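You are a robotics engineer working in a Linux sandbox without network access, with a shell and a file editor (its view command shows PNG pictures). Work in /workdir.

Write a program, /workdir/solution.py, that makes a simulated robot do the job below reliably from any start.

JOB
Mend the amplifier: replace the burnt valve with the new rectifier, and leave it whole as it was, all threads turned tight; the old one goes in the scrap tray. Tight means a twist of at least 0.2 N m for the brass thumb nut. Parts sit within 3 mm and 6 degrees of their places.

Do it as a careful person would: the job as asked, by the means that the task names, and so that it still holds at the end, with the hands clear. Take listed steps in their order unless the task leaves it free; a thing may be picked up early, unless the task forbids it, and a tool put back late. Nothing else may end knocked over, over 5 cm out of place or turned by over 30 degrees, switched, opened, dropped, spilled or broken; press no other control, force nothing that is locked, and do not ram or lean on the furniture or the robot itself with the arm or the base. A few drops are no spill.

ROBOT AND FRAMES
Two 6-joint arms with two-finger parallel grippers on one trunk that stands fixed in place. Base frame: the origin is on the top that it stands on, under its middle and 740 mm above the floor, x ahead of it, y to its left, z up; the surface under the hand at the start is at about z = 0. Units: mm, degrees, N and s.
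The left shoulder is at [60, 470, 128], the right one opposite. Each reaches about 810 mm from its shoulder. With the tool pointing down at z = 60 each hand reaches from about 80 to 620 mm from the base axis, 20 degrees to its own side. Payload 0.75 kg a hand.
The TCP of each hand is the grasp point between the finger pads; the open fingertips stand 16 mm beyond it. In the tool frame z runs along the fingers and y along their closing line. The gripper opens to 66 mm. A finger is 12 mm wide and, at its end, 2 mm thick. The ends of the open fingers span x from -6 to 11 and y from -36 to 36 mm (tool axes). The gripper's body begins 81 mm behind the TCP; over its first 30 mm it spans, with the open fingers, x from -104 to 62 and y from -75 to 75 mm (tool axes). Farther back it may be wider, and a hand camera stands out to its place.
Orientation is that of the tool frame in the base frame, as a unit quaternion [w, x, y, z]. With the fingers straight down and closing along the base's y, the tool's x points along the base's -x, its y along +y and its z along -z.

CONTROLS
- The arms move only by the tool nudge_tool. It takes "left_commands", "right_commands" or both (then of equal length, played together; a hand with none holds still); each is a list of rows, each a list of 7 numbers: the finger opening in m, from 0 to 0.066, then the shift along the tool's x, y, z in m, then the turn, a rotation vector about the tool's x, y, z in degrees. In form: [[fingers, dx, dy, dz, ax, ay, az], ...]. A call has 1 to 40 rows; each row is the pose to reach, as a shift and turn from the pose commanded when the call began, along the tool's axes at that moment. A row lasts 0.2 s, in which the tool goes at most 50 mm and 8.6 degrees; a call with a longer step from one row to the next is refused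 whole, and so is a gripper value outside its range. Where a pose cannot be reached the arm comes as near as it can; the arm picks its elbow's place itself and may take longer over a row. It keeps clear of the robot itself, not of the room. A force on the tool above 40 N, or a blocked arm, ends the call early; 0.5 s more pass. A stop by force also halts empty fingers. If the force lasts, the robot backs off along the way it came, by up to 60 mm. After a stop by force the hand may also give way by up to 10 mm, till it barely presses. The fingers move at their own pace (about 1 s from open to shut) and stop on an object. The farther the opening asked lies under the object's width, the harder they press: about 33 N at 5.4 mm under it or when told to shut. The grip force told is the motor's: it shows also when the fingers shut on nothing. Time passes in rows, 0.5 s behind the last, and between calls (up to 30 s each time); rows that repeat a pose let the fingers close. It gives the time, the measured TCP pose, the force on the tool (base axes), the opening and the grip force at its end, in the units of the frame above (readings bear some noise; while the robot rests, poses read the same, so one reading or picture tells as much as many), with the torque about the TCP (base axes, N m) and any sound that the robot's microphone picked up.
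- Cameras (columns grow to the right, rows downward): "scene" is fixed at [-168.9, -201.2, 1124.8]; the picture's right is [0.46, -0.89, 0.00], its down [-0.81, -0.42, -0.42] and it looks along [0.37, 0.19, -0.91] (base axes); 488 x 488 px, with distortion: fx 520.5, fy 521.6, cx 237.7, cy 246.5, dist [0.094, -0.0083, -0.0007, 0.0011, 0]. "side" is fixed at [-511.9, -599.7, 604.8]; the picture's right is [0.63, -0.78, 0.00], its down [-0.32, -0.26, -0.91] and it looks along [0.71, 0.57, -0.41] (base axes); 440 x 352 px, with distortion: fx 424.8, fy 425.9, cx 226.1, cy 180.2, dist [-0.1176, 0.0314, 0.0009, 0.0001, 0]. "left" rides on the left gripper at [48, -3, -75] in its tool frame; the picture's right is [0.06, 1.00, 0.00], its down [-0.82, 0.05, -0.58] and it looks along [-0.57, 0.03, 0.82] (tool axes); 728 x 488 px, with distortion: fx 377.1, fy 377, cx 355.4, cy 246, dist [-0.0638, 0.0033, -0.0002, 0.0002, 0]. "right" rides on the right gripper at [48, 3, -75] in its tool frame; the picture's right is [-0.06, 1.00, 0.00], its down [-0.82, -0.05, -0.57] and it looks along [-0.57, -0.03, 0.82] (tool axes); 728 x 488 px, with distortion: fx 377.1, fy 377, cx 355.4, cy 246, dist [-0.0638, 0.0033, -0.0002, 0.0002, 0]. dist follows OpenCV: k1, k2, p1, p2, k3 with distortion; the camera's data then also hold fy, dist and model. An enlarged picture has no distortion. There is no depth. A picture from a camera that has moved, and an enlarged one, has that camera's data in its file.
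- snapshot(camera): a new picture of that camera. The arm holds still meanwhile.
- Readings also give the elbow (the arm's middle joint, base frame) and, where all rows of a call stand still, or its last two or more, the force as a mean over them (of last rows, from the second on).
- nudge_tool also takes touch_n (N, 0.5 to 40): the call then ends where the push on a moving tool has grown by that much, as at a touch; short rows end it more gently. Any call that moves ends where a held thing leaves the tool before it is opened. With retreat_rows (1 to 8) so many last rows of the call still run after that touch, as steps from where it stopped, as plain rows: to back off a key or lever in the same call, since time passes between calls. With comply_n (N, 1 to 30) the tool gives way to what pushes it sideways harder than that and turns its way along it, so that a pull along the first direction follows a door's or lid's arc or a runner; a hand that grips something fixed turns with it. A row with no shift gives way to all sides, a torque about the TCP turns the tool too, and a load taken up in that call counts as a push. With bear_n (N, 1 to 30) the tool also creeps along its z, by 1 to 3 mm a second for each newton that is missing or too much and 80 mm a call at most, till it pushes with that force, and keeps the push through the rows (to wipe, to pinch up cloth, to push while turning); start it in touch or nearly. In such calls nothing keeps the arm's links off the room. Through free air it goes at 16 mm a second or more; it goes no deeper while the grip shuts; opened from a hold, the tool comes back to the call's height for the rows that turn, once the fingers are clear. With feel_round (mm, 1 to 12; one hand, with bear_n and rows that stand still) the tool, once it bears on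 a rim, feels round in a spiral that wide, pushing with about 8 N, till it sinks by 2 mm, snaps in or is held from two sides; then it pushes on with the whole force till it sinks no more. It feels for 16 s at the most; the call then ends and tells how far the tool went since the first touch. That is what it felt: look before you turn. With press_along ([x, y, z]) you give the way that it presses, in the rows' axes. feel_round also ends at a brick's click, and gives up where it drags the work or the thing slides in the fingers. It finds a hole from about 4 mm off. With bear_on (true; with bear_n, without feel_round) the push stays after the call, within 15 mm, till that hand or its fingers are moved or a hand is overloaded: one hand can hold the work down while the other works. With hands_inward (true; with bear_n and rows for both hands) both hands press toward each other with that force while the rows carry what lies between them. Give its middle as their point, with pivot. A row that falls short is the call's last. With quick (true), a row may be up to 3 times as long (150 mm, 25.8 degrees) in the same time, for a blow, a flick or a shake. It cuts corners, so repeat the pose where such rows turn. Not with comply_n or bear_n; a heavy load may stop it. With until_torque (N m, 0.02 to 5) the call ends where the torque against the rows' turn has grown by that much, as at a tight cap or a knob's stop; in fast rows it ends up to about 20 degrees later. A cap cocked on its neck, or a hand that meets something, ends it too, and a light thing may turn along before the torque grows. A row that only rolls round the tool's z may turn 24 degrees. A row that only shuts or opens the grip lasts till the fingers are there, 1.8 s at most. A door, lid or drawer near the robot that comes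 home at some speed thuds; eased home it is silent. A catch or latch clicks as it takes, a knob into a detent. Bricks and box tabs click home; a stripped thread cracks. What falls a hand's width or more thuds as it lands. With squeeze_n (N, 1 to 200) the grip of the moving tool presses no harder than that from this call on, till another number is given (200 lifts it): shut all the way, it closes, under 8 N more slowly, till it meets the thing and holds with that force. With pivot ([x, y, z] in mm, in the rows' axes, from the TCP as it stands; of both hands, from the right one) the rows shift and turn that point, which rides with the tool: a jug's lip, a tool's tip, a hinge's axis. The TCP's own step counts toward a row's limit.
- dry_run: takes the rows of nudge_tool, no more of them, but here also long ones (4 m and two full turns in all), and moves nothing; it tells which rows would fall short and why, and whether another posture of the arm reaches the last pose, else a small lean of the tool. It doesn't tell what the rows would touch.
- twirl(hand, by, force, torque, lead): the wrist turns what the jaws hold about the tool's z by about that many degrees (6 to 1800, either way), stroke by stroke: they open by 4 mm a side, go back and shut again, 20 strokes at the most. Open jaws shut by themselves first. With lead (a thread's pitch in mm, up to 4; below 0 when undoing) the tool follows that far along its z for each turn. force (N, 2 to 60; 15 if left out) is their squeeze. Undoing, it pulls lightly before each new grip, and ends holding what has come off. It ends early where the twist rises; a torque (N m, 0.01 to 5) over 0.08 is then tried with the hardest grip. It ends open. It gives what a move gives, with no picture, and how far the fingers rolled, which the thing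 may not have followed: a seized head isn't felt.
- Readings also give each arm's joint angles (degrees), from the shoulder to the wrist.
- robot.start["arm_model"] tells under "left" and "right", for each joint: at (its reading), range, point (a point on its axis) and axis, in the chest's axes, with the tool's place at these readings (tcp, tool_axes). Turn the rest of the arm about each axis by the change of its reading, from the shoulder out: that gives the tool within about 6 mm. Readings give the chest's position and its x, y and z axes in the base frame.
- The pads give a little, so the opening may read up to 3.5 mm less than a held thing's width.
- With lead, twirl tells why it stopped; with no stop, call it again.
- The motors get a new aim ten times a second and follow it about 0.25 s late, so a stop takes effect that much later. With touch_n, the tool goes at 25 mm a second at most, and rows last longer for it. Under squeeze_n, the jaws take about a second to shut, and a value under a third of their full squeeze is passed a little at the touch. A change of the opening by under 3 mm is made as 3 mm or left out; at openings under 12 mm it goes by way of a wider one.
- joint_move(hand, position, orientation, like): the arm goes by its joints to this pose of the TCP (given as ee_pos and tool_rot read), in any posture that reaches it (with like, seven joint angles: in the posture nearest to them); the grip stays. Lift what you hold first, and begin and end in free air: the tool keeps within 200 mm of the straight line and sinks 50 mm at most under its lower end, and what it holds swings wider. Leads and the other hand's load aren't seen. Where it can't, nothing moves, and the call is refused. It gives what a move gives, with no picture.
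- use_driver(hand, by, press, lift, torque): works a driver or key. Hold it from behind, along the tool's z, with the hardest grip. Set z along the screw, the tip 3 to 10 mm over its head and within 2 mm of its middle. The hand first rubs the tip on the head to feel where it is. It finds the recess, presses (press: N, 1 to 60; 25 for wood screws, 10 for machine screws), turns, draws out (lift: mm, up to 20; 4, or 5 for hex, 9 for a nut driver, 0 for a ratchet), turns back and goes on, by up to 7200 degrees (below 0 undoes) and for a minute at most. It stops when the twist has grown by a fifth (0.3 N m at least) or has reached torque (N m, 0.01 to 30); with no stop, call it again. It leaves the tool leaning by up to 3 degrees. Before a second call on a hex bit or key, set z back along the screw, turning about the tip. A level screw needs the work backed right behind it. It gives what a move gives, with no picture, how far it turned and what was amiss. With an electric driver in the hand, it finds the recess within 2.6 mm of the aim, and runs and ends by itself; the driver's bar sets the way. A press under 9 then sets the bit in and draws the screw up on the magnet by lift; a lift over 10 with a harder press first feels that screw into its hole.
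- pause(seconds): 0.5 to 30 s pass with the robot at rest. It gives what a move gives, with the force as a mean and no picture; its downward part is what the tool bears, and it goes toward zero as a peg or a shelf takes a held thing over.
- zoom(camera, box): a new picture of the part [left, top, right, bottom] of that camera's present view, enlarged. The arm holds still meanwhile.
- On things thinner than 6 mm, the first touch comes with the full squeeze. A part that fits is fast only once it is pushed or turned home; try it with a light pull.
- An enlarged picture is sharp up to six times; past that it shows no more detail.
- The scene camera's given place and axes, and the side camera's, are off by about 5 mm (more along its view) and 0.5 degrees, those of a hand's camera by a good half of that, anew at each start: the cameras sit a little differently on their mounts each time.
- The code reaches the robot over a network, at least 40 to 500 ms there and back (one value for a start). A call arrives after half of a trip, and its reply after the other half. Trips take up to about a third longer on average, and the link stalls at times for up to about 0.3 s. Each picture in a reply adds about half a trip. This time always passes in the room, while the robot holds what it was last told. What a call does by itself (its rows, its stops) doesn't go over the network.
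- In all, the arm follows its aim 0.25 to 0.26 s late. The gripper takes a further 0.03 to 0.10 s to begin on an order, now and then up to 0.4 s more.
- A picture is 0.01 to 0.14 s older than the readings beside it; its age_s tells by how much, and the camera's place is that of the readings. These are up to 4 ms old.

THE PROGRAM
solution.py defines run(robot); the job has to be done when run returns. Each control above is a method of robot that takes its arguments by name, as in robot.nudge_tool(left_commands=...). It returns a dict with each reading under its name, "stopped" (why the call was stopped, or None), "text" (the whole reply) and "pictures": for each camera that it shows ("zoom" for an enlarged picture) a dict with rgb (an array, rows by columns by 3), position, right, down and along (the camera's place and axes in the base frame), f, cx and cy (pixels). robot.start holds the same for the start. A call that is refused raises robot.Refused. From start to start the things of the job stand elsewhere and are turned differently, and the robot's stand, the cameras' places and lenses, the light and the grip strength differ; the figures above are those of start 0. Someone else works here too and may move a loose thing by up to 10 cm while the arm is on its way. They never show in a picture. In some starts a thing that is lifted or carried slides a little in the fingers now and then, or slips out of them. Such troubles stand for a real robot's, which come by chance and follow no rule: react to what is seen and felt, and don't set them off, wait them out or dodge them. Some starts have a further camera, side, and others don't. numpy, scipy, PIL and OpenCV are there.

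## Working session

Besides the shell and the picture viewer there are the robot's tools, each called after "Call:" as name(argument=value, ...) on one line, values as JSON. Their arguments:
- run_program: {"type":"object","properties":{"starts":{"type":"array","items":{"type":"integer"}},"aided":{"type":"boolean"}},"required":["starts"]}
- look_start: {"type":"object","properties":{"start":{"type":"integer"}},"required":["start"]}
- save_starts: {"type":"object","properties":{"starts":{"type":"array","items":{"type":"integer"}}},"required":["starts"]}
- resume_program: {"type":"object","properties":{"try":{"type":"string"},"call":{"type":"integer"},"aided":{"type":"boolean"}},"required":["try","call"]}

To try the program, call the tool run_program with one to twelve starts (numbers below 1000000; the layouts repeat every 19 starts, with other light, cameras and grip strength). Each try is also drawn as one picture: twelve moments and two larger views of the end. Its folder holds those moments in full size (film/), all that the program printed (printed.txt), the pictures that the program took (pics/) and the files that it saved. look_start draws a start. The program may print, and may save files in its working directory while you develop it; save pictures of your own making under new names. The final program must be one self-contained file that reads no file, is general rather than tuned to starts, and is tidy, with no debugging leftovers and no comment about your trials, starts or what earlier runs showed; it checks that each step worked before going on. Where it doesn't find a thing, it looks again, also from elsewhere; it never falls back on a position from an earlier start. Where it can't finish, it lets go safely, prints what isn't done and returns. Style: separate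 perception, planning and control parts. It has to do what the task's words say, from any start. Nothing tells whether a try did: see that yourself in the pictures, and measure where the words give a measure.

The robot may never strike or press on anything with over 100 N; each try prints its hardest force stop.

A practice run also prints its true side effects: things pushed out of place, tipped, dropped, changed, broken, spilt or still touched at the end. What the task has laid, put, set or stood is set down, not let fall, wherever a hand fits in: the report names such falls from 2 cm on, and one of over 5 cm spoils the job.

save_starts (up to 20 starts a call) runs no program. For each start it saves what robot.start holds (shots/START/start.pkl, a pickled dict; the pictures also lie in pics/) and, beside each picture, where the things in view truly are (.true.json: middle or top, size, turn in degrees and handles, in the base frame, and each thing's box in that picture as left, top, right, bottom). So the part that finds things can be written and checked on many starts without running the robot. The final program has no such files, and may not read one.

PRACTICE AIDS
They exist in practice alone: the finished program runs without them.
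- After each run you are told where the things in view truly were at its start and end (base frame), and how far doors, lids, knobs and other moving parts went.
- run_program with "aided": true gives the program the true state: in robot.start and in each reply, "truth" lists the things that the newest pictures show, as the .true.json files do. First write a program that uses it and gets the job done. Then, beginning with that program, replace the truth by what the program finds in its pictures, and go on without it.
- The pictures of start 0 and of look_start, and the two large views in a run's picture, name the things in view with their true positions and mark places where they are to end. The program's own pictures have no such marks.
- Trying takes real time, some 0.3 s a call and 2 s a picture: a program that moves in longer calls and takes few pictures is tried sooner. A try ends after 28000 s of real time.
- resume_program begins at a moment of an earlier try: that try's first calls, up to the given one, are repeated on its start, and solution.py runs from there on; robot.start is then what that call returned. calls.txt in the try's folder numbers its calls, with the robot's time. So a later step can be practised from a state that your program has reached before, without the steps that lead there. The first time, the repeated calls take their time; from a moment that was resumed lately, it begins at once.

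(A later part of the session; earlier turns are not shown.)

```bash
cd /workdir && cat src/00_head* src/10_vision* src/20_models*
```

```text
"""Replace the burnt rectifier valve of an amplifier with two soft, loosely calibrated arms.

Units are mm, degrees, N and N m.  Poses are 4 x 4 matrices.  Unless said otherwise they
are given in the bench frame: it is fixed to the amplifier, with its origin on the mat
under the middle socket, x toward the transformers, y along the valves and z up.
"""
import contextlib
import copy
import itertools

import cv2
import numpy as np
from scipy.spatial.transform import Rotation


class Trouble(Exception):
    """A step that could not be done."""


def needed(found, what):
    if found is None:
        raise Trouble(f"found no {what}")
    return found


# ======================================================================================
# Geometry
# ======================================================================================

EX, EY, EZ = np.eye(3)


def unit(v):
    v = np.asarray(v, float)
    return v / (np.linalg.norm(v, axis=-1, keepdims=True) + 1e-12)


def turn(vector):
    """The rotation matrix of a rotation vector."""
    return cv2.Rodrigues(np.radians(np.asarray(vector, float)))[0]


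def turn_vector(matrix):
    return np.degrees(Rotation.from_matrix(matrix).as_rotvec())


def pose(place=(0, 0, 0), axes=None):
    T = np.eye(4)
    T[:3, 3] = place
    if axes is not None:
        T[:3, :3] = axes
    return T


def step(x):
    """The pose of a shift and a rotation vector."""
    return pose(x[:3], turn(x[3:6]))


def step_of(T):
    return np.r_[T[:3, 3], turn_vector(T[:3, :3])]


def inverse(T):
    return pose(-T[:3, :3].T @ T[:3, 3], T[:3, :3].T)


def carry(T, points):
    return np.asarray(points, float) @ T[:3, :3].T + T[:3, 3]


def shifted(T, by):
    return pose(by) @ T


def spin(angle):
    return pose(axes=turn([0, 0, angle]))


def difference(goal, now):
    """Shift and turn from one pose to another, along the axes they are given in."""
    return np.r_[goal[:3, 3] - now[:3, 3], turn_vector(goal[:3, :3] @ now[:3, :3].T)]


def blend(a, b, share):
    d = difference(b, a) * share
    return pose(a[:3, 3] + d[:3], turn(d[3:]) @ a[:3, :3])


def heading(angle):
    return np.array([np.cos(np.radians(angle)), np.sin(np.radians(angle)), 0.0])


def bearing(v):
    return float(np.degrees(np.arctan2(v[1], v[0])))


def wrap(angle, period=360.0):
    return (angle + period / 2) % period - period / 2


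def angle_between(a, b):
    return float(np.degrees(np.arccos(np.clip(unit(a) @ unit(b), -1, 1))))


def angle_about(axis, a, b):
    """The turn about an axis that takes the direction a nearest to b."""
    return float(np.degrees(np.arctan2(axis @ np.cross(a, b), a @ b - (a @ axis) * (b @ axis))))


def level(T):
    """The pose stood upright."""
    return pose(T[:3, 3]) @ spin(bearing(T[:3, 0]))


def box_points(box, spacing=20.0):
    """Points all over the faces of a box."""
    ticks = [np.linspace(a, b, int(np.ceil((b - a) / spacing)) + 1) for a, b in zip(*box)]
    points = np.stack(np.meshgrid(*ticks, indexing="ij"), -1).reshape(-1, 3)
    return points[((points == box[0]) | (points == box[1])).any(1)]


def disc_points(radius, count=12):
    """Points on the rim of a level disc, half way in, and in its middle."""
    rim = np.array([heading(a) for a in np.arange(count) * 360.0 / count]) * radius
    return np.vstack([rim, rim / 2, np.zeros(3)])


def grid_points(middle, reach, spacing):
    """Points of a grid on the mat within `reach` of a point, the nearest first."""
    ticks = np.arange(-(reach // spacing), reach // spacing + 1) * spacing
    points = sorted(((x, y, 0.0) for x in ticks for y in ticks if np.hypot(x, y) <= reach), key=np.linalg.norm)
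    return np.array(points) + [middle[0], middle[1], 0]


def hand_pose(place, facing, lean=0.0):
    """Fingers down and the hand camera looking toward the bearing `facing`.

    With a positive lean the fingertips point ahead, along that bearing.
    """
    return pose(place, turn([0, 0, facing]) @ turn([0, 180 - lean, 0]))


# ======================================================================================
# Perception: cameras and the fit of edge models to pictures
# ======================================================================================

class View:
    """A picture with its lens and its camera's pose; `blind` masks what hides the scene."""

    def __init__(self, picture):
        self.image = np.asarray(picture["rgb"], np.float32)
        self.height, self.width = self.image.shape[:2]
        u, _, v = np.linalg.svd(np.array([picture[k] for k in ("right", "down", "along")], float).T)
        self.pose = pose(picture["position"], u @ v)
        self.focal = np.array([picture["f"], picture.get("fy") or picture["f"]], float)
        self.centre = np.array([picture["cx"], picture["cy"]], float)
        dist = picture.get("dist")
        self.dist = np.zeros(5) if dist is None else np.asarray(dist, float)
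        self.blind = np.zeros((self.height, self.width), bool)

    @property
    def eye(self):
        return self.pose[:3, 3]

    def at(self, new_pose):
        view = copy.copy(self)
        view.pose = new_pose
        return view

    def unmasked(self):
        view = copy.copy(self)
        view.blind = np.zeros_like(self.blind)
        return view

    def depth(self, points):
        return (np.asarray(points, float) - self.eye) @ self.pose[:3, 2]

    def pixels(self, points):
        d = (np.asarray(points, float) - self.eye) @ self.pose[:3, :3]
        z = np.maximum(d[..., 2], 1.0)
        x, y = d[..., 0] / z, d[..., 1] / z
        k1, k2, p1, p2 = self.dist[:4]
        r2 = np.minimum(x * x + y * y, 2.0)
        gain = 1 + k1 * r2 + k2 * r2 * r2
        bent = np.stack([x * gain + 2 * p1 * x * y + p2 * (r2 + 2 * x * x),
                         y * gain + 2 * p2 * x * y + p1 * (r2 + 2 * y * y)], -1)
        return bent * self.focal + self.centre

    def rays(self, pixels):
        flat = (np.asarray(pixels, float) - self.centre) / self.focal
        flat = cv2.undistortPoints(flat.reshape(-1, 1, 2), np.eye(3), self.dist).reshape(flat.shape)
        return unit(np.concatenate([flat, np.ones(flat.shape[:-1] + (1,))], -1) @ self.pose[:3, :3].T)

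    def on_level(self, pixels, z):
        """Where the rays of these pixels meet the level z."""
        rays = self.rays(pixels)
        return self.eye + rays * ((z - self.eye[2]) / np.minimum(rays[..., 2], -1e-3))[..., None]

    def shows(self, points, margin=4):
        u = self.pixels(points)
        inside = ((u[..., 0] > margin) & (u[..., 0] < self.width - 1 - margin) & (u[..., 1] > margin)
                  & (u[..., 1] < self.height - 1 - margin) & (self.depth(points) > 20))
        column = np.clip(u[..., 0], 0, self.width - 1).astype(int)
        row = np.clip(u[..., 1], 0, self.height - 1).astype(int)
        return inside & ~self.blind[row, column]

    def outline(self, points, grow=0):
        """A mask of the convex hull of these points in the picture."""
        mask = np.zeros((self.height, self.width), np.uint8)
        hull = cv2.convexHull(np.clip(self.pixels(points), -2e4, 2e4).astype(np.int32))
        cv2.fillConvexPoly(mask, hull, 1)
        if grow:
            cv2.polylines(mask, [hull], True, 1, 2 * int(grow) + 1)
        return mask > 0

    def without(self, points, grow=4):
        """The view with the convex hull of these points masked."""
        view = copy.copy(self)
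        view.blind = self.blind | self.outline(points, grow)
        return view

    def colours(self, points):
        return sample(self.image, self.pixels(points))

    def mask(self, *colours):
        """The pixels that have one of these colours: ranges of hue, saturation and value."""
        hue, saturation, value = cv2.split(cv2.cvtColor(cv2.blur(self.image, (3, 3)) / 255, cv2.COLOR_RGB2HSV))
        mask = np.zeros(hue.shape, bool)
        for (h0, h1), (s0, s1), (v0, v1) in colours:
            mask |= (((hue - h0) % 360 <= h1 - h0) & (saturation >= s0) & (saturation <= s1)
                     & (value >= v0) & (value <= v1))
        return mask & ~self.blind

    def painted(self, *colours):
        """The view in black and white: white where it has one of these colours."""
        view = copy.copy(self)
        view.image = cv2.blur(np.dstack([self.mask(*colours).astype(np.float32) * 255] * 3), (3, 3))
        return view

    def patches(self, colours, z, areas):
        """The middles, on the level z, of the patches of these colours whose size in mm2 is within `areas`."""
        mask = cv2.morphologyEx(self.mask(*colours).astype(np.uint8), cv2.MORPH_CLOSE, np.ones((5, 5), np.uint8))
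        _, _, stats, middles = cv2.connectedComponentsWithStats(mask)
        if len(middles) < 2:
            return []
        points = self.on_level(middles[1:], z)
        sizes = stats[1:, cv2.CC_STAT_AREA] * (self.depth(points) / self.focal[0]) ** 2
        return list(points[(sizes > areas[0]) & (sizes < areas[1]) & (self.depth(points) < 620)])


def sample(image, pixels):
    flat = np.asarray(pixels, np.float32).reshape(-1, 2)
    count = len(flat)
    flat = np.vstack([flat, np.zeros((-count % 1024, 2), np.float32)]).reshape(-1, 1024, 2)
    values = cv2.remap(image, flat, None, cv2.INTER_LINEAR, borderMode=cv2.BORDER_REPLICATE)
    return values.reshape((-1,) + image.shape[2:])[:count].reshape(np.shape(pixels)[:-1] + image.shape[2:])


# An edge model is an array with a row for each sample: its point, the edge's direction, the
# outward normal and a polarity (1: darker inside, -1: lighter inside, 0: either).

def edge_rows(points, along, outward, polarity):
    points = np.asarray(points, float)
    return np.c_[points, np.broadcast_to(along, points.shape), np.broadcast_to(outward, points.shape),
                 np.full(len(points), float(polarity))]


def line_edges(a, b, outward, polarity, count):
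    a, b = np.asarray(a, float), np.asarray(b, float)
    shares = (np.arange(count)[:, None] + 0.5) / count
    return edge_rows(a + shares * (b - a), unit(b - a), outward, polarity)


def ring_edges(centre, radius, polarity=0, count=24):
    out = np.array([heading(a) for a in np.arange(count) * 360.0 / count])
    return edge_rows(np.asarray(centre, float) + radius * out, np.cross(EZ, out), out, polarity)


def flank_edges(centre, radius, z0, z1, eye, polarity=0, count=8):
    """The two outlines of an upright cylinder."""
    centre = np.array([centre[0], centre[1], 0.0])
    toward = (eye - centre) * [1, 1, 0]
    spread = np.degrees(np.arccos(min(radius / (np.linalg.norm(toward) + 1e-9), 1.0)))
    rows = []
    for sign in (-1, 1):
        out = heading(bearing(toward) + sign * spread)
        foot = centre + radius * out
        rows.append(line_edges(foot + z0 * EZ, foot + z1 * EZ, out, polarity, count))
    return np.vstack(rows)


def box_edges(box, eye, polarity=0, rounding=0.0, spacing=4.0, creases=False):
    """The outline of a box as seen from `eye`, and its near edges if `creases`."""
    corners = np.array(box, float)
    rows = [np.zeros((0, 10))]
    for axis in range(3):
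        a, b = [i for i in range(3) if i != axis]
        length = corners[1, axis] - corners[0, axis] - 2 * rounding - 2
        count = int(length / spacing)
        for side_a, side_b in ((0, 0), (0, 1), (1, 0), (1, 1)):
            na, nb = np.eye(3)[a] * (2 * side_a - 1), np.eye(3)[b] * (2 * side_b - 1)
            start = np.zeros(3)
            start[[axis, a, b]] = corners[0, axis] + rounding + 1, corners[side_a, a], corners[side_b, b]
            facing = int((eye - start) @ na > 0) + int((eye - start) @ nb > 0)
            if count < 1 or facing == 0 or (facing == 2 and not creases):
                continue
            out = unit(na + nb if facing == 2 else np.cross(np.eye(3)[axis], eye - start))
            out *= np.sign(out @ (na + nb))
            if nb[2] >= 0:
                start += rounding * (out - na - nb)
            rows.append(line_edges(start, start + length * np.eye(3)[axis], out, polarity * (facing == 1), count))
    return np.vstack(rows)


def behind(points, eye, boxes, margin=0.8):
    """Which points are hidden from the eye by one of the boxes."""
    hidden = np.zeros(len(points), bool)
    sight = eye - points
    sight = np.where(abs(sight) < 1e-9, 1e-9, sight)
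    for low, high in boxes:
        t0, t1 = (np.add(low, margin) - points) / sight, (np.subtract(high, margin) - points) / sight
        enter, leave = np.minimum(t0, t1).max(1), np.maximum(t0, t1).min(1)
        hidden |= (enter < leave) & (leave > 0) & (enter < 1)
    return hidden


def edge_normals(view, rows):
    """The pixels of edge samples, and their outward normals in the picture."""
    pixels = view.pixels(rows[:, :3])
    along = unit(view.pixels(rows[:, :3] + 0.1 * rows[:, 3:6]) - pixels)
    normals = np.c_[along[:, 1], -along[:, 0]]
    outward = view.pixels(rows[:, :3] + 0.1 * rows[:, 6:9]) - pixels
    return pixels, normals * np.where((outward * normals).sum(1) < 0, -1, 1)[:, None]


def seen_edges(view, model, T):
    """The samples of a model at pose T that a view shows, with their pixels and normals."""
    local = view.at(inverse(T) @ view.pose)
    rows, boxes = model(local.eye)
    rows = rows[local.shows(rows[:, :3]) & ~behind(rows[:, :3], local.eye, boxes)]
    return (rows,) + edge_normals(local, rows)


def nearest_edges(image, pixels, normals, polarity, reach):
    """How far along each normal the likeliest edge lies, and a weight for its contrast."""
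    offsets = np.arange(-reach - 1, reach + 1.01)
    along = np.c_[-normals[:, 1], normals[:, 0]]
    line = pixels[:, None] + offsets[None, :, None] * normals[:, None]
    profile = sum(sample(image, line + k * along[:, None]) for k in (-1.5, 0, 1.5)) / 3
    slope, offsets = (profile[:, 2:] - profile[:, :-2]) / 2, offsets[1:-1]
    size = np.where(polarity[:, None] * slope.mean(2) < 0, 0, np.sqrt((slope ** 2).mean(2)))
    contrast = size / np.sqrt(profile[:, 1:-1].mean(2) + 12)
    peak = np.zeros(size.shape, bool)
    peak[:, 1:-1] = (size[:, 1:-1] >= size[:, :-2]) & (size[:, 1:-1] > size[:, 2:])
    merit = peak * np.minimum(contrast, 1 + 0.2 * contrast) * np.exp(-0.5 * (offsets / (0.8 * reach)) ** 2)
    n, i = np.arange(len(pixels)), merit.argmax(1).clip(1, len(offsets) - 2)
    before, top, after = size[n, i - 1], size[n, i], size[n, i + 1]
    fine = np.clip(0.5 * (before - after) / np.minimum(before - 2 * top + after, -1e-6), -0.5, 0.5)
    return offsets[i] + fine, peak[n, i] * np.clip((contrast[n, i] - 0.15) / 0.4, 0, 1)


class Fit:
    """Parameters that lay a model on pictures; `support` is the share of samples on an edge."""

    def __init__(self, x, cov, support=0.0, count=0):
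        self.x, self.cov, self.support, self.count = x, cov, support, count

    def good(self, support=0.55, count=25):
        return self.support >= support and self.count >= count


def fit_edges(views, model, place, spread, reaches, start=None):
    """Find x so that the model at the pose place(x) lies on the edges of the views.

    `spread` holds the standard deviations (or the covariance) of x about zero, and
    `reaches` how many pixels far each round looks.
    """
    spread = np.asarray(spread, float)
    prior = np.linalg.inv(spread) if spread.ndim == 2 else np.diag(spread ** -2.0)
    x = np.zeros(len(prior)) if start is None else np.array(start, float)
    for reach in reaches:
        found = []
        for view in views:
            rows, pixels, normals = seen_edges(view, model, place(x))
            if len(rows):
                offsets, weights = nearest_edges(view.image, pixels, normals, rows[:, 9], reach)
                found.append((view, rows[:, :3], pixels + offsets[:, None] * normals, normals, weights))
        if not found:
            return Fit(x, np.linalg.inv(prior))

        def misses(x):
            T = place(x)
            return np.concatenate([((goal - view.pixels(carry(T, points))) * normals).sum(1)
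                                   for view, points, goal, normals, _ in found])

        weights, scale = np.concatenate([f[4] for f in found]), max(0.5, reach / 5)
        for _ in range(3):
            miss = misses(x)
            slopes = np.stack([(miss - misses(x + 0.01 * e)) / 0.01 for e in np.eye(len(x))], 1)
            w = weights / (scale ** 2 + miss ** 2) / 4
            normal = slopes.T @ (slopes * w[:, None]) + prior
            x = x + np.linalg.solve(normal, slopes.T @ (w * miss) - prior @ x)
    on_edge = (abs(misses(x)) < max(1.0, reaches[-1] / 3)) & (weights > 0.3)
    return Fit(x, np.linalg.inv(normal), float(on_edge.mean()), int(on_edge.sum()))


class Slopes:
    """Smoothed colour gradients of a view, to score many placements of a model at once."""

    def __init__(self, view, blur):
        self.view = view
        smooth = cv2.GaussianBlur(np.sqrt(view.image + 8), (0, 0), blur) * (blur / 2.5)
        self.gx, self.gy = cv2.Sobel(smooth, -1, 1, 0) / 8, cv2.Sobel(smooth, -1, 0, 1) / 8
        for g in (self.gx, self.gy):
            g[view.blind] = 0
            g[[0, -1]] = 0
            g[:, [0, -1]] = 0

    def score(self, pixels, normals, polarity):
        column = np.clip(pixels[..., 0] + 0.5, 0, self.view.width - 1).astype(int)
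        row = np.clip(pixels[..., 1] + 0.5, 0, self.view.height - 1).astype(int)
        gx, gy = self.gx[row, column], self.gy[row, column]
        nx, ny = normals[:, 0, None].astype(np.float32), normals[:, 1, None].astype(np.float32)
        across, along = gx * nx + gy * ny, gx * ny - gy * nx
        size = np.sqrt((across ** 2).mean(-1)) * (across.mean(-1) * polarity >= 0)
        return np.clip((size - 2 * np.sqrt((along ** 2).mean(-1))) / 0.15, 0, 1).mean(-1)


def search_camera_turn(view, model, span=10.0, roll=8.0):
    """The turn of a camera, about its own axes, that best lays a model on its picture."""
    rows, _, normals = seen_edges(view, model, np.eye(4))
    if len(rows) < 20:
        return np.zeros(3)
    every = len(rows) // 200 + 1
    rows, normals = rows[::every], normals[::every]
    slopes, local = Slopes(view, 2.5), view.at(np.eye(4))
    points = carry(inverse(view.pose), rows[:, :3])
    tilts = np.arange(-span, span + 0.01, np.degrees(4 / view.focal[0]))
    best = (-1.0, np.zeros(3))
    for twist in np.arange(-roll, roll + 0.01, 2.0):
        turns = np.array([(a, b, twist) for a in tilts for b in tilts])
        moved = points @ Rotation.from_rotvec(np.radians(turns)).as_matrix()
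        scores = slopes.score(local.pixels(moved), normals, rows[:, 9])
        if scores.max() > best[0]:
            best = (scores.max(), turns[scores.argmax()])
    return best[1]


def refit(views, model, guess, spread, reach=20, finest=2):
    """The pose near a guess that lays the model on the views, and its fit."""
    reaches = [r for r in (30, 20, 12, 8, 5, 3, 2) if finest <= r <= reach]
    fit = fit_edges(views, model, lambda x: guess @ step(x), np.maximum(spread, 0.01), reaches)
    return guess @ step(fit.x), fit


def search_places(views, model, middle, span, yaws, spacing):
    """Poses of a model on the level of `middle` that suit the views, the likeliest first."""
    ticks = [np.arange(-half, half + 0.01, spacing) for half in span]
    shifts = np.stack(np.meshgrid(*ticks, [0.0], indexing="ij"), -1).reshape(-1, 3) + middle
    cells = np.round((shifts - middle) / 160).astype(int) @ [1, 100, 0]
    scores = np.zeros((len(yaws), len(shifts)))
    for view in views:
        slopes = Slopes(view, np.clip(0.6 * spacing * view.focal[0] / np.linalg.norm(view.eye - middle), 1, 8))
        for (i, yaw), cell in itertools.product(enumerate(yaws), np.unique(cells)):
            near = shifts[cells == cell]
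            local = view.at(inverse(pose(near.mean(0)) @ spin(yaw)) @ view.pose)
            rows, boxes = model(local.eye)
            rows = rows[~behind(rows[:, :3], local.eye, boxes)]
            rows = rows[::len(rows) // 120 + 1]
            normals = edge_normals(local, rows)[1]
            points = carry(spin(yaw), rows[:, :3]) + near[:, None]
            scores[i, cells == cell] += slopes.score(view.pixels(points), normals, rows[:, 9])
    while scores.max() > 0:
        i, j = np.unravel_index(scores.argmax(), scores.shape)
        yield pose(shifts[j]) @ spin(yaws[i])
        scores[np.ix_(abs(yaws - yaws[i]) < 15, np.linalg.norm(shifts - shifts[j], axis=1) < 4 * spacing)] = 0


def search_shift(view, model, guess, reach):
    """The guess shifted sideways, by up to `reach`, to where the model suits the view best."""
    rows, _, normals = seen_edges(view, model, guess)
    if not len(rows):
        return guess
    shifts = grid_points((0, 0), reach, 1.0)
    scores = Slopes(view, 3.0).score(view.pixels(carry(guess, rows[:, :3]) + shifts[:, None]), normals, rows[:, 9])
    return shifted(guess, shifts[scores.argmax()])


def find_outline(views, model, middle, span, yaws, count):
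    """The pose of a model that stands on the level of `middle` within `span` of it, or None."""
    found = [refit(views, model, guess, [10, 10, 2, 0.5, 0.5, 6], 20, 8)
             for guess in itertools.islice(search_places(views, model, middle, span, yaws, 8), 3)]
    found = [(fit.count, level(T)) for T, fit in found if fit.good(0.7, count)]
    return max(found, key=lambda pair: pair[0])[1] if found else None

# ======================================================================================
# Perception: the shapes of the things
# ======================================================================================

DECK_Z = 50.0
STUD_Y = 112.0
NUT_RADIUS, NUT_HEIGHT = 13.0, 13.0
HUB_RADIUS, NUT_HUB = 6.0, 4.0  # a nut stands on a short hub
NUT_SEAT_Z, THREAD_TOP, STUD_TOP = 53.0, 59.0, 62.0
CHASSIS = ((-45, -140, 8), (125, 140, DECK_Z))
CAGE = ((-26.8, -74.7, DECK_Z), (26.8, 74.7, 156))
FLANGES = [((-16, -126.8, DECK_Z), (16, -74.7, 53)), ((-16, 74.7, DECK_Z), (16, 126.8, 53))]
CORES = [((78.2, -112.8, DECK_Z), (105.9, -37.1, 112)), ((78.2, 37.1, DECK_Z), (105.9, 112.8, 112))]
BELLS = [((66, -107, 49), (119, -43, 107)), ((66, 43, 49), (119, 107, 107))]
CAPACITOR = ((79, -16, DECK_Z), (111, 16, 108))
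SOCKET_Y, SOCKET_Z = 46.0, 64.0
SOCKETS = [((-16, y - 16, DECK_Z), (16, y + 16, SOCKET_Z)) for y in (-SOCKET_Y, 0, SOCKET_Y)]

# A valve's frame has its origin between the pin tips, z toward the dome and its stripe at -x.
PIN_LENGTH, BASE_TOP, SHOULDER, VALVE_LENGTH = 12.0, 36.0, 80.0, 94.0
BASE_RADIUS, GLASS_RADIUS = 15.0, 14.5

TRAY, TRAY_FLOOR = ((-55, -75, 0), (55, 75, 30)), 4.0
TRAY_WALLS = [((-55, -75, 0), (-51, 75, 30)), ((51, -75, 0), (55, 75, 30)),
              ((-55, -75, 0), (55, -71, 30)), ((-55, 71, 0), (55, 75, 30))]
STAND = ((-35, -35, 0), (35, 35, 18))
# The leaflet's frame has its origin in the middle of its foot; its face leans back.
LEAFLET, LEAFLET_LEAN = ((0, -210, 0), (120, 210, 300)), pose(axes=turn([0, 28, 0]))

# Colours as ranges of hue, saturation and value.
MAT = (130, 205), (0.16, 1), (0.06, 1)
RED = (-14, 13), (0.45, 1), (0.12, 1)
BROWN = (9, 31), (0.38, 1), (0.12, 1)
RUST = (11, 23), (0.6, 1), (0.15, 1)
DIM_BROWN = (-20, 48), (0.3, 1), (0.03, 1)
GREY = (0, 360), (0, 0.2), (0.18, 1)
BEIGE = (15, 115), (0, 0.42), (0.18, 1)
WOOD = (24, 46), (0.33, 1), (0.2, 1)
BRASS = (36, 66), (0.4, 1), (0.15, 1)
GLARE = (0, 360), (0, 1), (0.96, 1)
PAPER = (0, 110), (0, 0.3), (0.4, 1)


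def seated_valve(socket):
    return pose((0, socket * SOCKET_Y, SOCKET_Z - PIN_LENGTH))


def on_stud(end, z):
    return pose((0, end * STUD_Y, z))


def ground(point):
    """The height of what a thing at this place would lie on."""
    (x0, y0, _), (x1, y1, _) = CHASSIS
    return DECK_Z if x0 < point[0] < x1 and y0 < point[1] < y1 else 0.0


def cage_model(eye):
    rows = [box_edges(CAGE, eye, 1, spacing=3)]
    for flange in FLANGES:
        edges = box_edges(flange, eye, 1, spacing=2)
        rows.append(edges[abs(edges[:, 1]) > CAGE[1][1] + 1])
    return np.vstack(rows), [CAGE] + FLANGES


def flange_model(eye):
    """The top face of the cage's left flange, with its hole."""
    corners = np.array([(-16, 75, 53), (-16, 127, 53), (16, 127, 53), (16, 75, 53)])
    rows = [ring_edges((0, STUD_Y, 53), 4.25, 0, 32)]
    for a, b, out in zip(corners, np.roll(corners, -1, 0), (-EX, EY, EX, -EY)):
        rows.append(line_edges(a, b, out, -1 if out @ (eye - a) > 0 or out[1] < 0 else 0, 20))
    return np.vstack(rows), [CAGE]


def held_cage_model(eye):
    """The edges of a cage that its shadow, right beneath it, is not mistaken for."""
    body = box_edges(CAGE, eye, 1, spacing=3)
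    return np.vstack([body[body[:, 2] > DECK_Z + 4], flange_model(eye)[0]]), [CAGE] + FLANGES


def box_model(box):
    """A box that is lighter than what is around it."""
    return lambda eye: (box_edges(box, eye, -1), [])


def leaflet_model(eye):
    half = LEAFLET[1][1]
    rows = [line_edges((0, -half, 0), (0, half, 0), -EX, -1, 60)]
    for end in (-1, 1):
        rows.append(line_edges((0, end * half, 0), carry(LEAFLET_LEAN, (0, end * half, 170)), end * EY, -1, 24))
    return np.vstack(rows), []


def nut_model(eye):
    """A thumb nut whose hub stands at the origin: from above its top's rim and its bore, else all of it."""
    if unit(eye)[2] < 0.6:
        return whole_nut_model(eye)
    top = NUT_HEIGHT * EZ
    return np.vstack([ring_edges(top, NUT_RADIUS - 0.35, 0, 48), ring_edges(top, 3.2, 1, 24)]), []


def whole_nut_model(eye):
    rows = []
    for radius, z0, z1, count in ((NUT_RADIUS - 0.35, NUT_HUB, NUT_HEIGHT, 36), (HUB_RADIUS, 0, NUT_HUB, 20)):
        rows.append(flank_edges((0, 0), radius, z0 + 0.5, z1 - 0.5, eye, 0, int((z1 - z0) * np.hypot(*unit(eye)[:2]))))
        for z, end in ((z0, -1), (z1, 1)):
            ring = ring_edges(z * EZ, radius, 0, count)
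            sight = unit(eye - ring[:, :3])
            facing = (ring[:, 6:9] * sight).sum(1) > 0.2
            rows.append(ring[facing | ((end * sight[:, 2] > 0.1) & (radius > HUB_RADIUS or end < 0))])
    if abs(unit(eye)[2]) > 0.4:
        rows.append(ring_edges(NUT_HEIGHT * (eye[2] > 0) * EZ, 3.2, 1, 24))
    rows = np.vstack(rows)
    sight = eye - rows[:, :3]
    crossing = rows[:, :2] + sight[:, :2] * ((NUT_HUB - rows[:, 2]) / sight[:, 2])[:, None]
    hidden = (eye[2] > NUT_HUB) & (np.linalg.norm(crossing, axis=1) < NUT_RADIUS - 1)
    return rows[~hidden | (rows[:, 2] > NUT_HUB)], []


def base_model(eye):
    """A valve's base: its flanks, and its two rims as far as they show."""
    rows = [flank_edges((0, 0), BASE_RADIUS, PIN_LENGTH + 1, BASE_TOP - 1, eye, 0, 12)]
    for z in (PIN_LENGTH, BASE_TOP):
        rim = ring_edges((0, 0, z), BASE_RADIUS, 0, 60)
        rows.append(rim[(rim[:, 6:9] * unit(eye - rim[:, :3])).sum(1) > 0.05])
    return np.vstack(rows), []


def valve_model(eye):
    """A valve's base, the flanks of its glass and the outline of its dome."""
    middle = SHOULDER * EZ
    sight = unit(eye - middle)
    near = GLASS_RADIUS / np.linalg.norm(eye - middle)
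    side = unit(np.cross(sight, EZ))
    around = np.array([turn(sight * angle) @ side for angle in range(0, 360, 10)])
    out = around * np.sqrt(max(1 - near ** 2, 0)) + near * sight
    dome = edge_rows(middle + GLASS_RADIUS * out, np.cross(sight, around), out, 0)
    glass = flank_edges((0, 0), GLASS_RADIUS, BASE_TOP + 4, SHOULDER, eye, 0, 14)
    return np.vstack([base_model(eye)[0], glass, dome[out[:, 2] > 0]]), []


class Amplifier:
    """The amplifier with the parts that are on it at present."""

    def __init__(self):
        self.cage = np.eye(4)
        self.nuts = {1: NUT_SEAT_Z, -1: NUT_SEAT_Z}
        self.valves = {-1, 0, 1}

    def __call__(self, eye):
        rows = [box_edges(CHASSIS, eye, 0, 2.0, 5.0, True), ring_edges((95, 0, 109.6), 16.4)]
        rows += [box_edges(core, eye, 1) for core in CORES]
        boxes = [((-44, -139, 0), (124, 139, 49.5)), CAPACITOR] + CORES + BELLS
        if self.cage is not None:
            edges, solids = cage_model(eye)
            rows.append(np.c_[carry(self.cage, edges[:, :3]), edges[:, 3:]])
            boxes += solids
        else:
            rows += [box_edges(socket, eye, 0, 0.0, 2.0, True) for socket in SOCKETS]
            boxes += SOCKETS + [((-14, k * SOCKET_Y - 14, SOCKET_Z), (14, k * SOCKET_Y + 14, 143)) for k in self.valves]
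        for end, z in self.nuts.items():
            boxes.append(((-13, end * STUD_Y - 13, z), (13, end * STUD_Y + 13, z + NUT_HEIGHT)))
        return np.vstack(rows), boxes


def finger_model(opening):
    """The outlines of both fingers that a hand camera sees, in the tool frame."""
    rows = []
    for sign in (-1, 1):
        def at(x, y, z):
            return np.array([x, sign * (y + opening / 2), z])
        inward = -sign * EY
        rows += [line_edges(at(8.4, 0, 16), at(0.6, -0.08, 16), inward, 1, 8),
                 line_edges(at(-1.4, 0.05, 14.8), at(-21.6, 5.7, -40), inward, 1, 25),
                 line_edges(at(9.6, 0.1, 15.3), at(16.5, 15.9, -20), EX, 1, 20)]
    rows = np.vstack(rows)
    return lambda eye: (rows, [])


def finger_hulls(opening):
    blade = [(10.5, 0, 16), (-1, 0, 16), (-1, 2, 16), (10, 2, 16), (-22, 5, -40), (-21, 24, -40),
             (21, 24, -40), (23, 2, -42)]
    root = [(23, 2, -42), (33, 2, -53), (35, 28, -56), (21, 24, -40), (-22, 5, -40), (-27, 6, -56),
            (-27, 28, -56), (20, 2, -62), (20, 28, -62)]
    return [(np.array(part, float) + [0, opening / 2, 0]) * [1, sign, 1]
            for part in (blade, root) for sign in (-1, 1)]
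```

```bash
cd /workdir && cat src/30_find* src/35_plan*
```

```text
# ======================================================================================
# Perception: finding the things
# ======================================================================================

def find_amplifier(views):
    """The bench frame in the base frame, as fixed cameras show it; None if they do not."""
    amplifier, found = Amplifier(), []
    for view in views:
        guesses = search_places([view], amplifier, np.array([220.0, 0, 0]), (200, 240), np.arange(-40.0, 41, 5), 8)
        for guess in itertools.islice(guesses, 4):
            fit = fit_edges([view], amplifier, lambda x: guess @ step(x), [15, 15, 3, 0.5, 0.5, 4], (6, 4, 3, 2))
            if fit.good(0.62, 200):
                found.append(step_of(guess @ step(fit.x)))
                break
    return step(np.mean(found, 0) * [1, 1, 0, 0, 0, 1]) if found else None


def find_leaflet(view):
    """The pose of the leaflet's face, or None."""
    foot = find_outline([view.painted(PAPER)], leaflet_model, np.array([200.0, 250, 0]), (130, 260),
                        np.arange(-30.0, 31, 5), 50)
    return None if foot is None else foot @ LEAFLET_LEAN


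def find_held_cage(wholes, closes, guess):
    """The pose of the cage over the amplifier, from whole views and enlarged ones of its flange; or None."""
    alone = [refit([view], flange_model, search_shift(view, flange_model, guess, 18), [2, 2, 2, 1, 1, 1], 8, 3)
             for view in closes]
    if not all(fit.good(0.55) for _, fit in alone):
        return None
    hole = np.array([0, STUD_Y, FLANGES[1][1][2]])
    across = [np.eye(3) - np.outer(ray, ray) for ray in
              (unit(carry(T, hole) - view.eye) for (T, _), view in zip(alone, closes))]
    normal = sum(across) + 0.003 * np.eye(3)
    shift = np.linalg.solve(normal, sum(A @ (view.eye - carry(guess, hole)) for A, view in zip(across, closes)))
    T, fit = refit(wholes + closes, held_cage_model, shifted(guess, shift), [3, 3, 3, 2, 1, 1], 8)
    return T if fit.good(0.55, 150) else None


def share_of(view, colours, points):
    """The share of these points at which the view has one of the colours."""
    return float(sample(view.mask(*colours).astype(np.float32), view.pixels(points)).mean())


def valve_skin(view, valve, z0, z1):
    """Points on the side of a valve that faces the camera."""
    toward = bearing(carry(inverse(valve), view.eye))
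    return carry(valve, [heading(toward + a) * GLASS_RADIUS + z * EZ
                         for a in range(-60, 61, 10) for z in np.linspace(z0, z1, 8)])


def dome_skin(view, valve):
    """Points on the part of a valve's dome that faces the camera."""
    middle = carry(valve, SHOULDER * EZ)
    out = np.array([unit(heading(a) + rise * EZ) for a in range(0, 360, 15) for rise in (0, 0.2, 0.5, 1, 2)])
    out = out @ valve[:3, :3].T
    facing = out @ unit(view.eye - middle)
    return middle + 0.9 * GLASS_RADIUS * out[facing >= min(0.3, facing.max())]


def find_burnt_socket(view):
    """Which socket holds the valve whose dome is chalk white, not silver; None if that is not plain."""
    evenness = {}
    for socket in (-1, 0, 1):
        points = dome_skin(view, seated_valve(socket))
        if view.shows(points).mean() < 0.6:
            return None
        dull, bright = np.percentile(view.colours(points[view.shows(points)]).mean(1), [15, 97])
        evenness[socket] = dull / bright
    second, first = sorted(evenness.values())[-2:]
    return max(evenness, key=evenness.get) if first > max(0.55, second + 0.12) else None


def stripe_bearing(view, valve):
    """The bearing, in the valve's frame, of the yellow stripe on its base; None if it does not show."""
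    local = view.at(inverse(valve) @ view.pose)
    angles = bearing(local.eye) + np.arange(-68.0, 68.1)
    around = np.array([heading(a) for a in angles]) * (BASE_RADIUS + 0.3)
    points = around[:, None] + np.linspace(PIN_LENGTH + 5, BASE_TOP - 5, 12)[:, None] * EZ
    if local.shows(points).mean() < 0.9:
        return None
    red, green, blue = np.moveaxis(local.colours(points), -1, 0)
    yellow = np.median((np.minimum(red, green) - blue) / (red + green + blue + 10), axis=1)
    yellow -= np.median(yellow)
    peak = yellow.argmax()
    band = np.flatnonzero((yellow > yellow[peak] / 2) & (abs(np.arange(len(angles)) - peak) < 22))
    if yellow[peak] < 0.08 or not 6 <= len(band) <= 30 or band[0] == 0 or band[-1] == len(angles) - 1:
        return None
    return float(wrap(angles[band].mean()))


class Mat:
    """Where the mat has been seen bare."""

    def __init__(self):
        self.views = []

    def add(self, view):
        self.views.append(view.painted(MAT))

    def bare(self, points):
        seen = np.zeros(np.shape(points)[:-1], bool)
        for view in self.views:
            seen |= view.shows(points) & (view.colours(points)[..., 0] > 200)
        return seen


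class Part:
    """A loose thing with its last known pose; it is `lost` while that is in doubt.

    Its shape is made of boxes, rounded sideways by `radius`.  `width` is what the fingers
    read when they hold it.  Each kind has `find`, which gives its pose in a view, or None.
    A `twin` is another part that looks like it.
    """

    def __init__(self, name, model, boxes, radius=0.0, width=None):
        self.name, self.model, self.boxes, self.radius, self.width = name, model, boxes, radius, width
        core = np.vstack([box_points(box, 26) for box in boxes])
        self.points = np.vstack([core + rim for rim in disc_points(radius, 8)[:8]]) if radius else core
        self.centre = (self.points.min(0) + self.points.max(0)) / 2
        self.pose, self.lost, self.twin = None, True, None

    @property
    def middle(self):
        return carry(self.pose, self.centre)

    @property
    def upright(self):
        return self.pose[2, 2] > 0.9

    def is_twin(self, T):
        size = np.ptp(self.points, axis=0).max()
        return self.twin.pose is not None and np.linalg.norm(carry(T, self.centre) - self.twin.middle) < 0.7 * size


class Box(Part):
    """A plain box of certain colours that stands on the mat."""

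    def __init__(self, name, box, colours, walls=None):
        super().__init__(name, box_model(box), walls or [box])
        self.colours, self.size = colours, np.subtract(box[1], box[0])

    def find(self, view):
        x, y, z = self.size
        places = view.patches(self.colours, z / 2, (0.3 * x * y, 1.9 * x * y))
        for place in places + ([] if self.pose is None else [self.middle]):
            T = find_outline([view.painted(*self.colours)], self.model, place * [1, 1, 0], (y / 3, y / 3),
                             np.arange(-90.0, 90, 6), 0.25 * (x + y))
            if T is not None:
                return T
        return None

    def stays(self, view):
        """Whether a view, which may show only a part of the box, has it where it was."""
        low, high = self.points.min(0), self.points.max(0)
        outer, inner = (view.outline(carry(self.pose, box_points((low - rim, high + rim)))) & ~view.blind
                        for rim in np.array([(8, 8, 0), (-8, -8, 0)]))
        wrong = (view.mask(*self.colours) & ~outer) | (view.mask(MAT) & inner)
        return wrong.sum() < 0.03 * inner.sum()


class Cage(Part):
    """The valve cage; its frame is the bench frame when it is in its place."""

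    def __init__(self):
        super().__init__("valve cage", cage_model, [CAGE] + FLANGES, width=53.4)

    def find(self, view):
        last = level(self.pose)
        guesses = [self.pose, shifted(last, (ground(last[:3, 3]) - DECK_Z - last[2, 3]) * EZ)]
        for guess in itertools.chain(guesses, self.elsewhere(view)):
            T, fit = refit([view], self.model, guess, [6, 6, 4, 1.5, 1.5, 4])
            if fit.good(0.7, 70):
                return T
        return None

    def elsewhere(self, view):
        ahead = view.on_level((view.width / 2, view.height / 3), 0.0)
        yaws = bearing(self.pose[:3, 0]) + np.arange(-85.0, 86, 5)
        yield from itertools.islice(search_places([view], self.model, ahead - DECK_Z * EZ, (160, 160), yaws, 8), 3)


class Nut(Part):
    """A brass thumb nut.  It may lie on its hub, on its top or on its rim."""

    def __init__(self, name):
        super().__init__(name, nut_model, [((0, 0, 0), (0, 0, NUT_HEIGHT))], NUT_RADIUS, 23.3)

    def find(self, view):
        if self.upright and not self.lost:
            T, fit = refit([view], self.model, pose(self.pose[:3, 3]), [4, 4, 4, 0, 0, 0], 12)
            if fit.good(0.72, 30) and self.rests(view, T):
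                return T
        places = [self.middle] + [place for z in (0.0, DECK_Z) for place in view.patches(
            [BRASS, GLARE], z + 9, (150, 1100)) if ground(place) == z]
        slopes, found = Slopes(view, 1.5), []

        def merit(T):
            rows, pixels, normals = seen_edges(view, whole_nut_model, T)
            return slopes.score(pixels, normals, rows[:, 9]) if len(rows) > 30 else -1.0

        for place in places:
            foot = np.r_[place[:2], ground(place)]
            on_rim = [lying_pose(foot + NUT_RADIUS * EZ, heading(a), 8) for a in range(0, 360, 15)]
            for guess in [pose(foot), pose(foot + NUT_HEIGHT * EZ, turn(180 * EX))] + sorted(on_rim, key=merit)[-4:]:
                spread = [4, 4, 3, 0, 0, 0] if abs(guess[2, 2]) > 0.5 else [4, 2, 4, 0, 8, 0]
                T, fit = refit([view], whole_nut_model, guess, spread, 12)
                if fit.good(0.5, 30) and self.rests(view, T) and not self.is_twin(T):
                    found.append((fit.support - np.linalg.norm(T[:3, 3] - self.pose[:3, 3]) / 1000, T))
        return max(found, key=lambda pair: pair[0])[1] if found else None

    def rests(self, view, T):
        """Whether brass shows at a pose, and that lies on the amplifier's deck, on the mat or in the tray."""
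        middle = carry(T, self.centre)
        if share_of(view, [BRASS, GLARE], carry(T, disc_points(10) + 9 * EZ)) < 0.4:
            return False
        if ground(middle):
            return abs(middle[2] - 12 - DECK_Z) < 12
        return share_of(view, [MAT, RED], middle * [1, 1, 0] + disc_points(NUT_RADIUS + 12)[:12]) > 0.4


class Valve(Part):
    """A valve with a brown base and a light dome; it is `keyed` while its pose also tells where its stripe is."""

    def __init__(self, name):
        super().__init__(name, valve_model, [((0, 0, 0), (0, 0, VALVE_LENGTH))], BASE_RADIUS, 26.7)
        self.keyed = False

    def fitted(self, view, guess):
        return refit([view], self.model, guess, [5, 5, 2, 0.5, 0.5, 0] if guess[2, 2] > 0.9 else [5, 5, 5, 5, 5, 0])

    def find(self, view):
        if self.pose is not None:
            T, fit = self.fitted(view, self.pose)
            base = share_of(view, [DIM_BROWN], valve_skin(view, T, PIN_LENGTH + 3, BASE_TOP - 3))
            if fit.good(0.68, 45) or (fit.good(0.52, 35) and base > 0.5):
                return T
        self.keyed = False
        return self.find_anew(view)

    def find_anew(self, view):
        slopes = Slopes(view, 2.0)
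        brown, light, wood = (view.mask(*c).astype(np.float32) for c in ([DIM_BROWN], [GREY, BEIGE], [WOOD]))

        def merit(T):
            rows, pixels, normals = seen_edges(view, self.model, T)
            if len(rows) < 60:
                return -1.0
            base, dome, glass = (sample(mask, view.pixels(points)).mean() for mask, points in (
                (brown, valve_skin(view, T, PIN_LENGTH + 3, BASE_TOP - 3)), (light, dome_skin(view, T)),
                (wood, valve_skin(view, T, BASE_TOP + 25, SHOULDER))))
            return slopes.score(pixels, normals, rows[:, 9]) + min(base, 0.4 + dome) - glass

        def plausible(T):
            middle = carry(T, self.centre)
            if (self.is_twin(T) or behind(middle[None], view.eye, [CHASSIS])[0] or view.depth(middle) > 520
                    or view.shows(carry(T, self.points)).mean() < 0.8):
                return False
            return ground(middle) or share_of(view, [MAT, RED], middle * [1, 1, 0] + disc_points(55)[:12]) > 0.15

        guesses = []
        for z, colour in itertools.product((0.0, DECK_Z), (BROWN, RUST)):
            for base in view.patches([colour], z + BASE_RADIUS, (150, 1300)):
                if ground(base) == z:
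                    guesses += sorted((lying_valve(base, d) for d in range(0, 360, 8)), key=merit)[-3:]
        for base in view.patches([DIM_BROWN], 24, (100, 1300)):
            away = unit((base - view.eye) * [1, 1, 0])
            if not behind(base[None], view.eye, [CHASSIS])[0]:
                guesses.append(max((pose(base + by * away - 24 * EZ) for by in range(0, 18, 3)), key=merit))
        found = [self.fitted(view, self.fitted(view, guess)[0]) for guess in sorted(guesses, key=merit)[-6:]]
        found = [(fit.support + merit(T), T) for T, fit in found if fit.good(0.65, 55) and plausible(T)]
        return max([(1.7, None)] + found, key=lambda pair: pair[0])[1]


def lying_pose(point, axis, along):
    """The pose of a round thing that lies along an axis, with its point at the height `along` there."""
    side = unit(np.cross(axis, EZ))
    return pose(point - along * axis, np.c_[side, np.cross(axis, side), axis])


def lying_valve(base, direction):
    """The pose of a valve that lies with the middle of its base there and its dome toward a bearing."""
    return lying_pose(base, unit(heading(direction) - 0.03 * EZ), (PIN_LENGTH + BASE_TOP) / 2)


# ======================================================================================
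# Planning: postures, clearance and ways
# ======================================================================================

JOINTS = [0, 1, 3, 4, 5, 6]


class Chain:
    """The kinematics that the robot reports for an arm, in the base frame."""

    def __init__(self, model, chest):
        self.chest = chest
        self.zero = np.array(model["at"], float)[JOINTS]
        self.limits = np.array(model["range"], float)[JOINTS]
        self.axes = unit(np.array(model["axis"], float)[JOINTS])
        self.points = np.array(model["point"], float)[JOINTS]
        u, _, v = np.linalg.svd(np.array(model["tool_axes"], float).T)
        self.tool = pose(model["tcp"], u @ v)

    def frames(self, q):
        """The tool's pose, and each joint's axis and a point on it."""
        T, axes, points = self.chest, [], []
        for axis, point, angle in zip(self.axes, self.points, q - self.zero):
            axes.append(T[:3, :3] @ axis)
            points.append(T[:3, :3] @ point + T[:3, 3])
            R = turn(axis * angle)
            T = T @ pose(point - R @ point, R)
        return T @ self.tool, np.array(axes), np.array(points)

    def forward(self, q):
        return self.frames(q)[0]

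    def motion(self, q):
        """The tool's pose, and its shift and turn for a degree of each joint."""
        T, axes, points = self.frames(q)
        return T, np.vstack([np.radians(np.cross(axes, T[:3, 3] - points)).T, axes.T])

    def solve(self, goal):
        """The joint angles, elbow up, that reach the goal, or None."""
        axes, (shoulder, elbow, wrist) = self.axes, self.points[[1, 2, 4]]
        local = inverse(self.chest) @ goal
        upper, fore = elbow - shoulder, wrist - elbow
        reach = carry(local @ inverse(self.tool), wrist) - shoulder
        bend = (reach @ reach - upper @ upper - fore @ fore) / (2 * np.linalg.norm(upper) * np.linalg.norm(fore))
        if abs(bend) >= 1:
            return None
        d = np.zeros(6)
        d[0] = angle_about(axes[0], wrist - shoulder, reach)
        d[2] = np.degrees(np.arccos(bend)) - angle_between(upper, fore)
        d[1] = angle_about(axes[1], upper + turn(axes[2] * d[2]) @ fore, turn(-axes[0] * d[0]) @ reach)
        rest = (turn(axes[0] * d[0]) @ turn(axes[1] * d[1]) @ turn(axes[2] * d[2])).T @ local[:3, :3]
        d[3] = angle_about(axes[3], self.tool[:3, 2], rest[:, 2])
        d[4] = angle_between(fore, rest[:, 2]) - angle_between(fore, self.tool[:3, 2])
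        rest = (turn(axes[3] * d[3]) @ turn(axes[4] * d[4])).T @ rest
        d[5] = angle_about(axes[5], self.tool[:3, 0], rest[:, 0])
        T, J = self.motion(self.zero + d)
        return wrap(self.zero + d + np.linalg.solve(J.T @ J + 1e-3 * np.eye(6), J.T @ difference(goal, T)))

    def room(self, q):
        """How many degrees the posture is from a joint's stop, a straight elbow or a straight wrist."""
        if q is None:
            return -1.0
        return min((q - self.limits[:, 0]).min() - 1, (self.limits[:, 1] - q).min() - 1, q[2] - 20, q[4] - 10,
                   120 - abs(q[3]))


HAND_BODY = np.vstack([box_points(box) for box in (
    ((-30, -75, -111), (30, 75, -81)), ((-104, -23, -135), (-55, 23, -81)), ((34, -15, -95), (62, 15, -62)))])


def hand_points(opening):
    """Points on the hand in the tool frame."""
    tips = np.vstack(finger_hulls(opening)[:2]).reshape(2, 8, 3)
    blades = [tips[:, :4] + share * (tips[:, [7, 4, 5, 6]] - tips[:, :4]) for share in (0.25, 0.5, 0.75)]
    return np.vstack([HAND_BODY, np.reshape(blades, (-1, 3))] + finger_hulls(opening))


class Room:
    """What stands on the bench, by name: a pose, boxes in that frame and a sideways rounding."""

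    def __init__(self):
        self.things = {}

    def put(self, name, T, boxes, radius=0.0):
        boxes = np.array(boxes, float)
        self.things[name] = (inverse(T), boxes.mean(1), (boxes[:, 1] - boxes[:, 0]) / 2, radius)

    def take(self, name):
        self.things.pop(name, None)

    def distances(self, points, skip=()):
        """How far each point is from the nearest thing."""
        nearest = np.full(len(points), 1e3)
        for name, (back, middles, halves, radius) in self.things.items():
            if name not in skip:
                gaps = np.maximum(abs(carry(back, points)[:, None] - middles) - halves, 0)
                sideways = np.maximum(np.hypot(gaps[..., 0], gaps[..., 1]) - radius, 0)
                nearest = np.minimum(nearest, np.hypot(sideways, gaps[..., 2]).min(1))
        return nearest


def clearance(arm, q, room, points, skip=(), floor=True):
    """How far the arm, with these points in its tool frame, is from the things and the mat."""
    T, joints = arm.true_pose(q), arm.joint_places(q)
    body = carry(T, points)
    links = np.vstack([np.linspace(joints[2], joints[4], 8), np.linspace(joints[4], carry(T, (0, 0, -125)), 3)])
    gap = min(room.distances(body, skip).min(), room.distances(links, skip).min() - 35, links[:, 2].min() - 35)
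    return min(gap, body[:, 2].min() if floor else carry(T, HAND_BODY)[:, 2].min())


def joint_line(arm, first, last, pace=40.0, swing=7.5):
    """Postures, a row apart, on the straight line between two postures."""
    poses = [arm.chain.forward(q) for q in np.linspace(first, last, 7)]
    shift, angle = np.max([np.linalg.norm(difference(a, b).reshape(2, 3), axis=1) for a, b in zip(poses, poses[1:])], 0)
    return list(np.linspace(first, last, int(6 * max(shift / pace, angle / swing)) + 2)[1:])


def find_way(arm, goal, room, points, tries=600, margin=25.0):
    """A path of postures to the goal that keeps clear of everything, or None.

    Where neither the straight way nor one over the top will do, so many random detours are tried.
    """
    start, last = arm.pose, arm.joints_for(goal)
    if arm.chain.room(last) < 0 or clearance(arm, last, room, points) <= 0:
        return None
    ends = [(T[:3, 3], clearance(arm, q, room, points) - 2) for T, q in ((start, arm.q), (goal, last))]

    def clear(q):
        place = arm.true_pose(q)[:3, 3]
        need = min([margin] + [gap + 0.15 * np.linalg.norm(place - end) for end, gap in ends])
        return clearance(arm, q, room, points) >= need

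    def raised(T, by, aside=(0, 0)):
        """The pose lifted; where that is out of reach, leaning outward as well."""
        outward = np.cross(unit((T[:3, 3] - arm.shoulder) * [1, 1, 0]), EZ)
        for lean in (0, 10, 20, 35):
            q = arm.joints_for(pose(T[:3, 3] + np.r_[aside, by], turn(outward * lean) @ T[:3, :3]))
            if arm.chain.room(q) >= 0:
                return q
        return None

    def detours():
        yield []
        for rise in (30, 60, 100, 150, 200):
            top = max(start[2, 3], goal[2, 3]) + rise - 30
            yield [raised(start, rise), raised(goal, rise)]
            yield [raised(start, max(top - start[2, 3], 5)), raised(goal, max(top - goal[2, 3], 5))]
        for radius, rise in itertools.product((330, 270, 220), (10, 60)):
            top = max(start[2, 3], goal[2, 3]) + rise
            inward = [(arm.shoulder - T[:3, 3])[:2] for T in (start, goal)]
            first, third = (raised(T, top - T[2, 3], way - radius * unit(way)) for T, way in zip((start, goal), inward))
            yield [raised(start, rise), third]
            yield [raised(start, rise), first, third]
        chance = np.random.default_rng(0)
        for k in range(tries):
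            first, third = (raised(T, chance.uniform(10, 120), chance.normal(size=2) * 40) for T in (start, goal))
            between = arm.true_pose(arm.q + chance.uniform(0.3, 0.7) * (last - arm.q)) @ spin(chance.normal() * 25)
            middle = raised(between, chance.uniform(20, 200), chance.normal(size=2) * 110)
            yield [first, middle, third] if k % 3 else [first, third]

    for vias in detours():
        if all(arm.chain.room(q) >= 0 for q in vias) and all(map(clear, vias)):
            stops = [arm.q] + vias + [last]
            path = [q for a, b in zip(stops, stops[1:]) for q in joint_line(arm, a, b)]
            halves = [(q + p) / 2 for q, p in zip(path, [arm.q] + path)]
            if all(map(clear, halves[2::5] + path + halves)):
                return path
    return None
```

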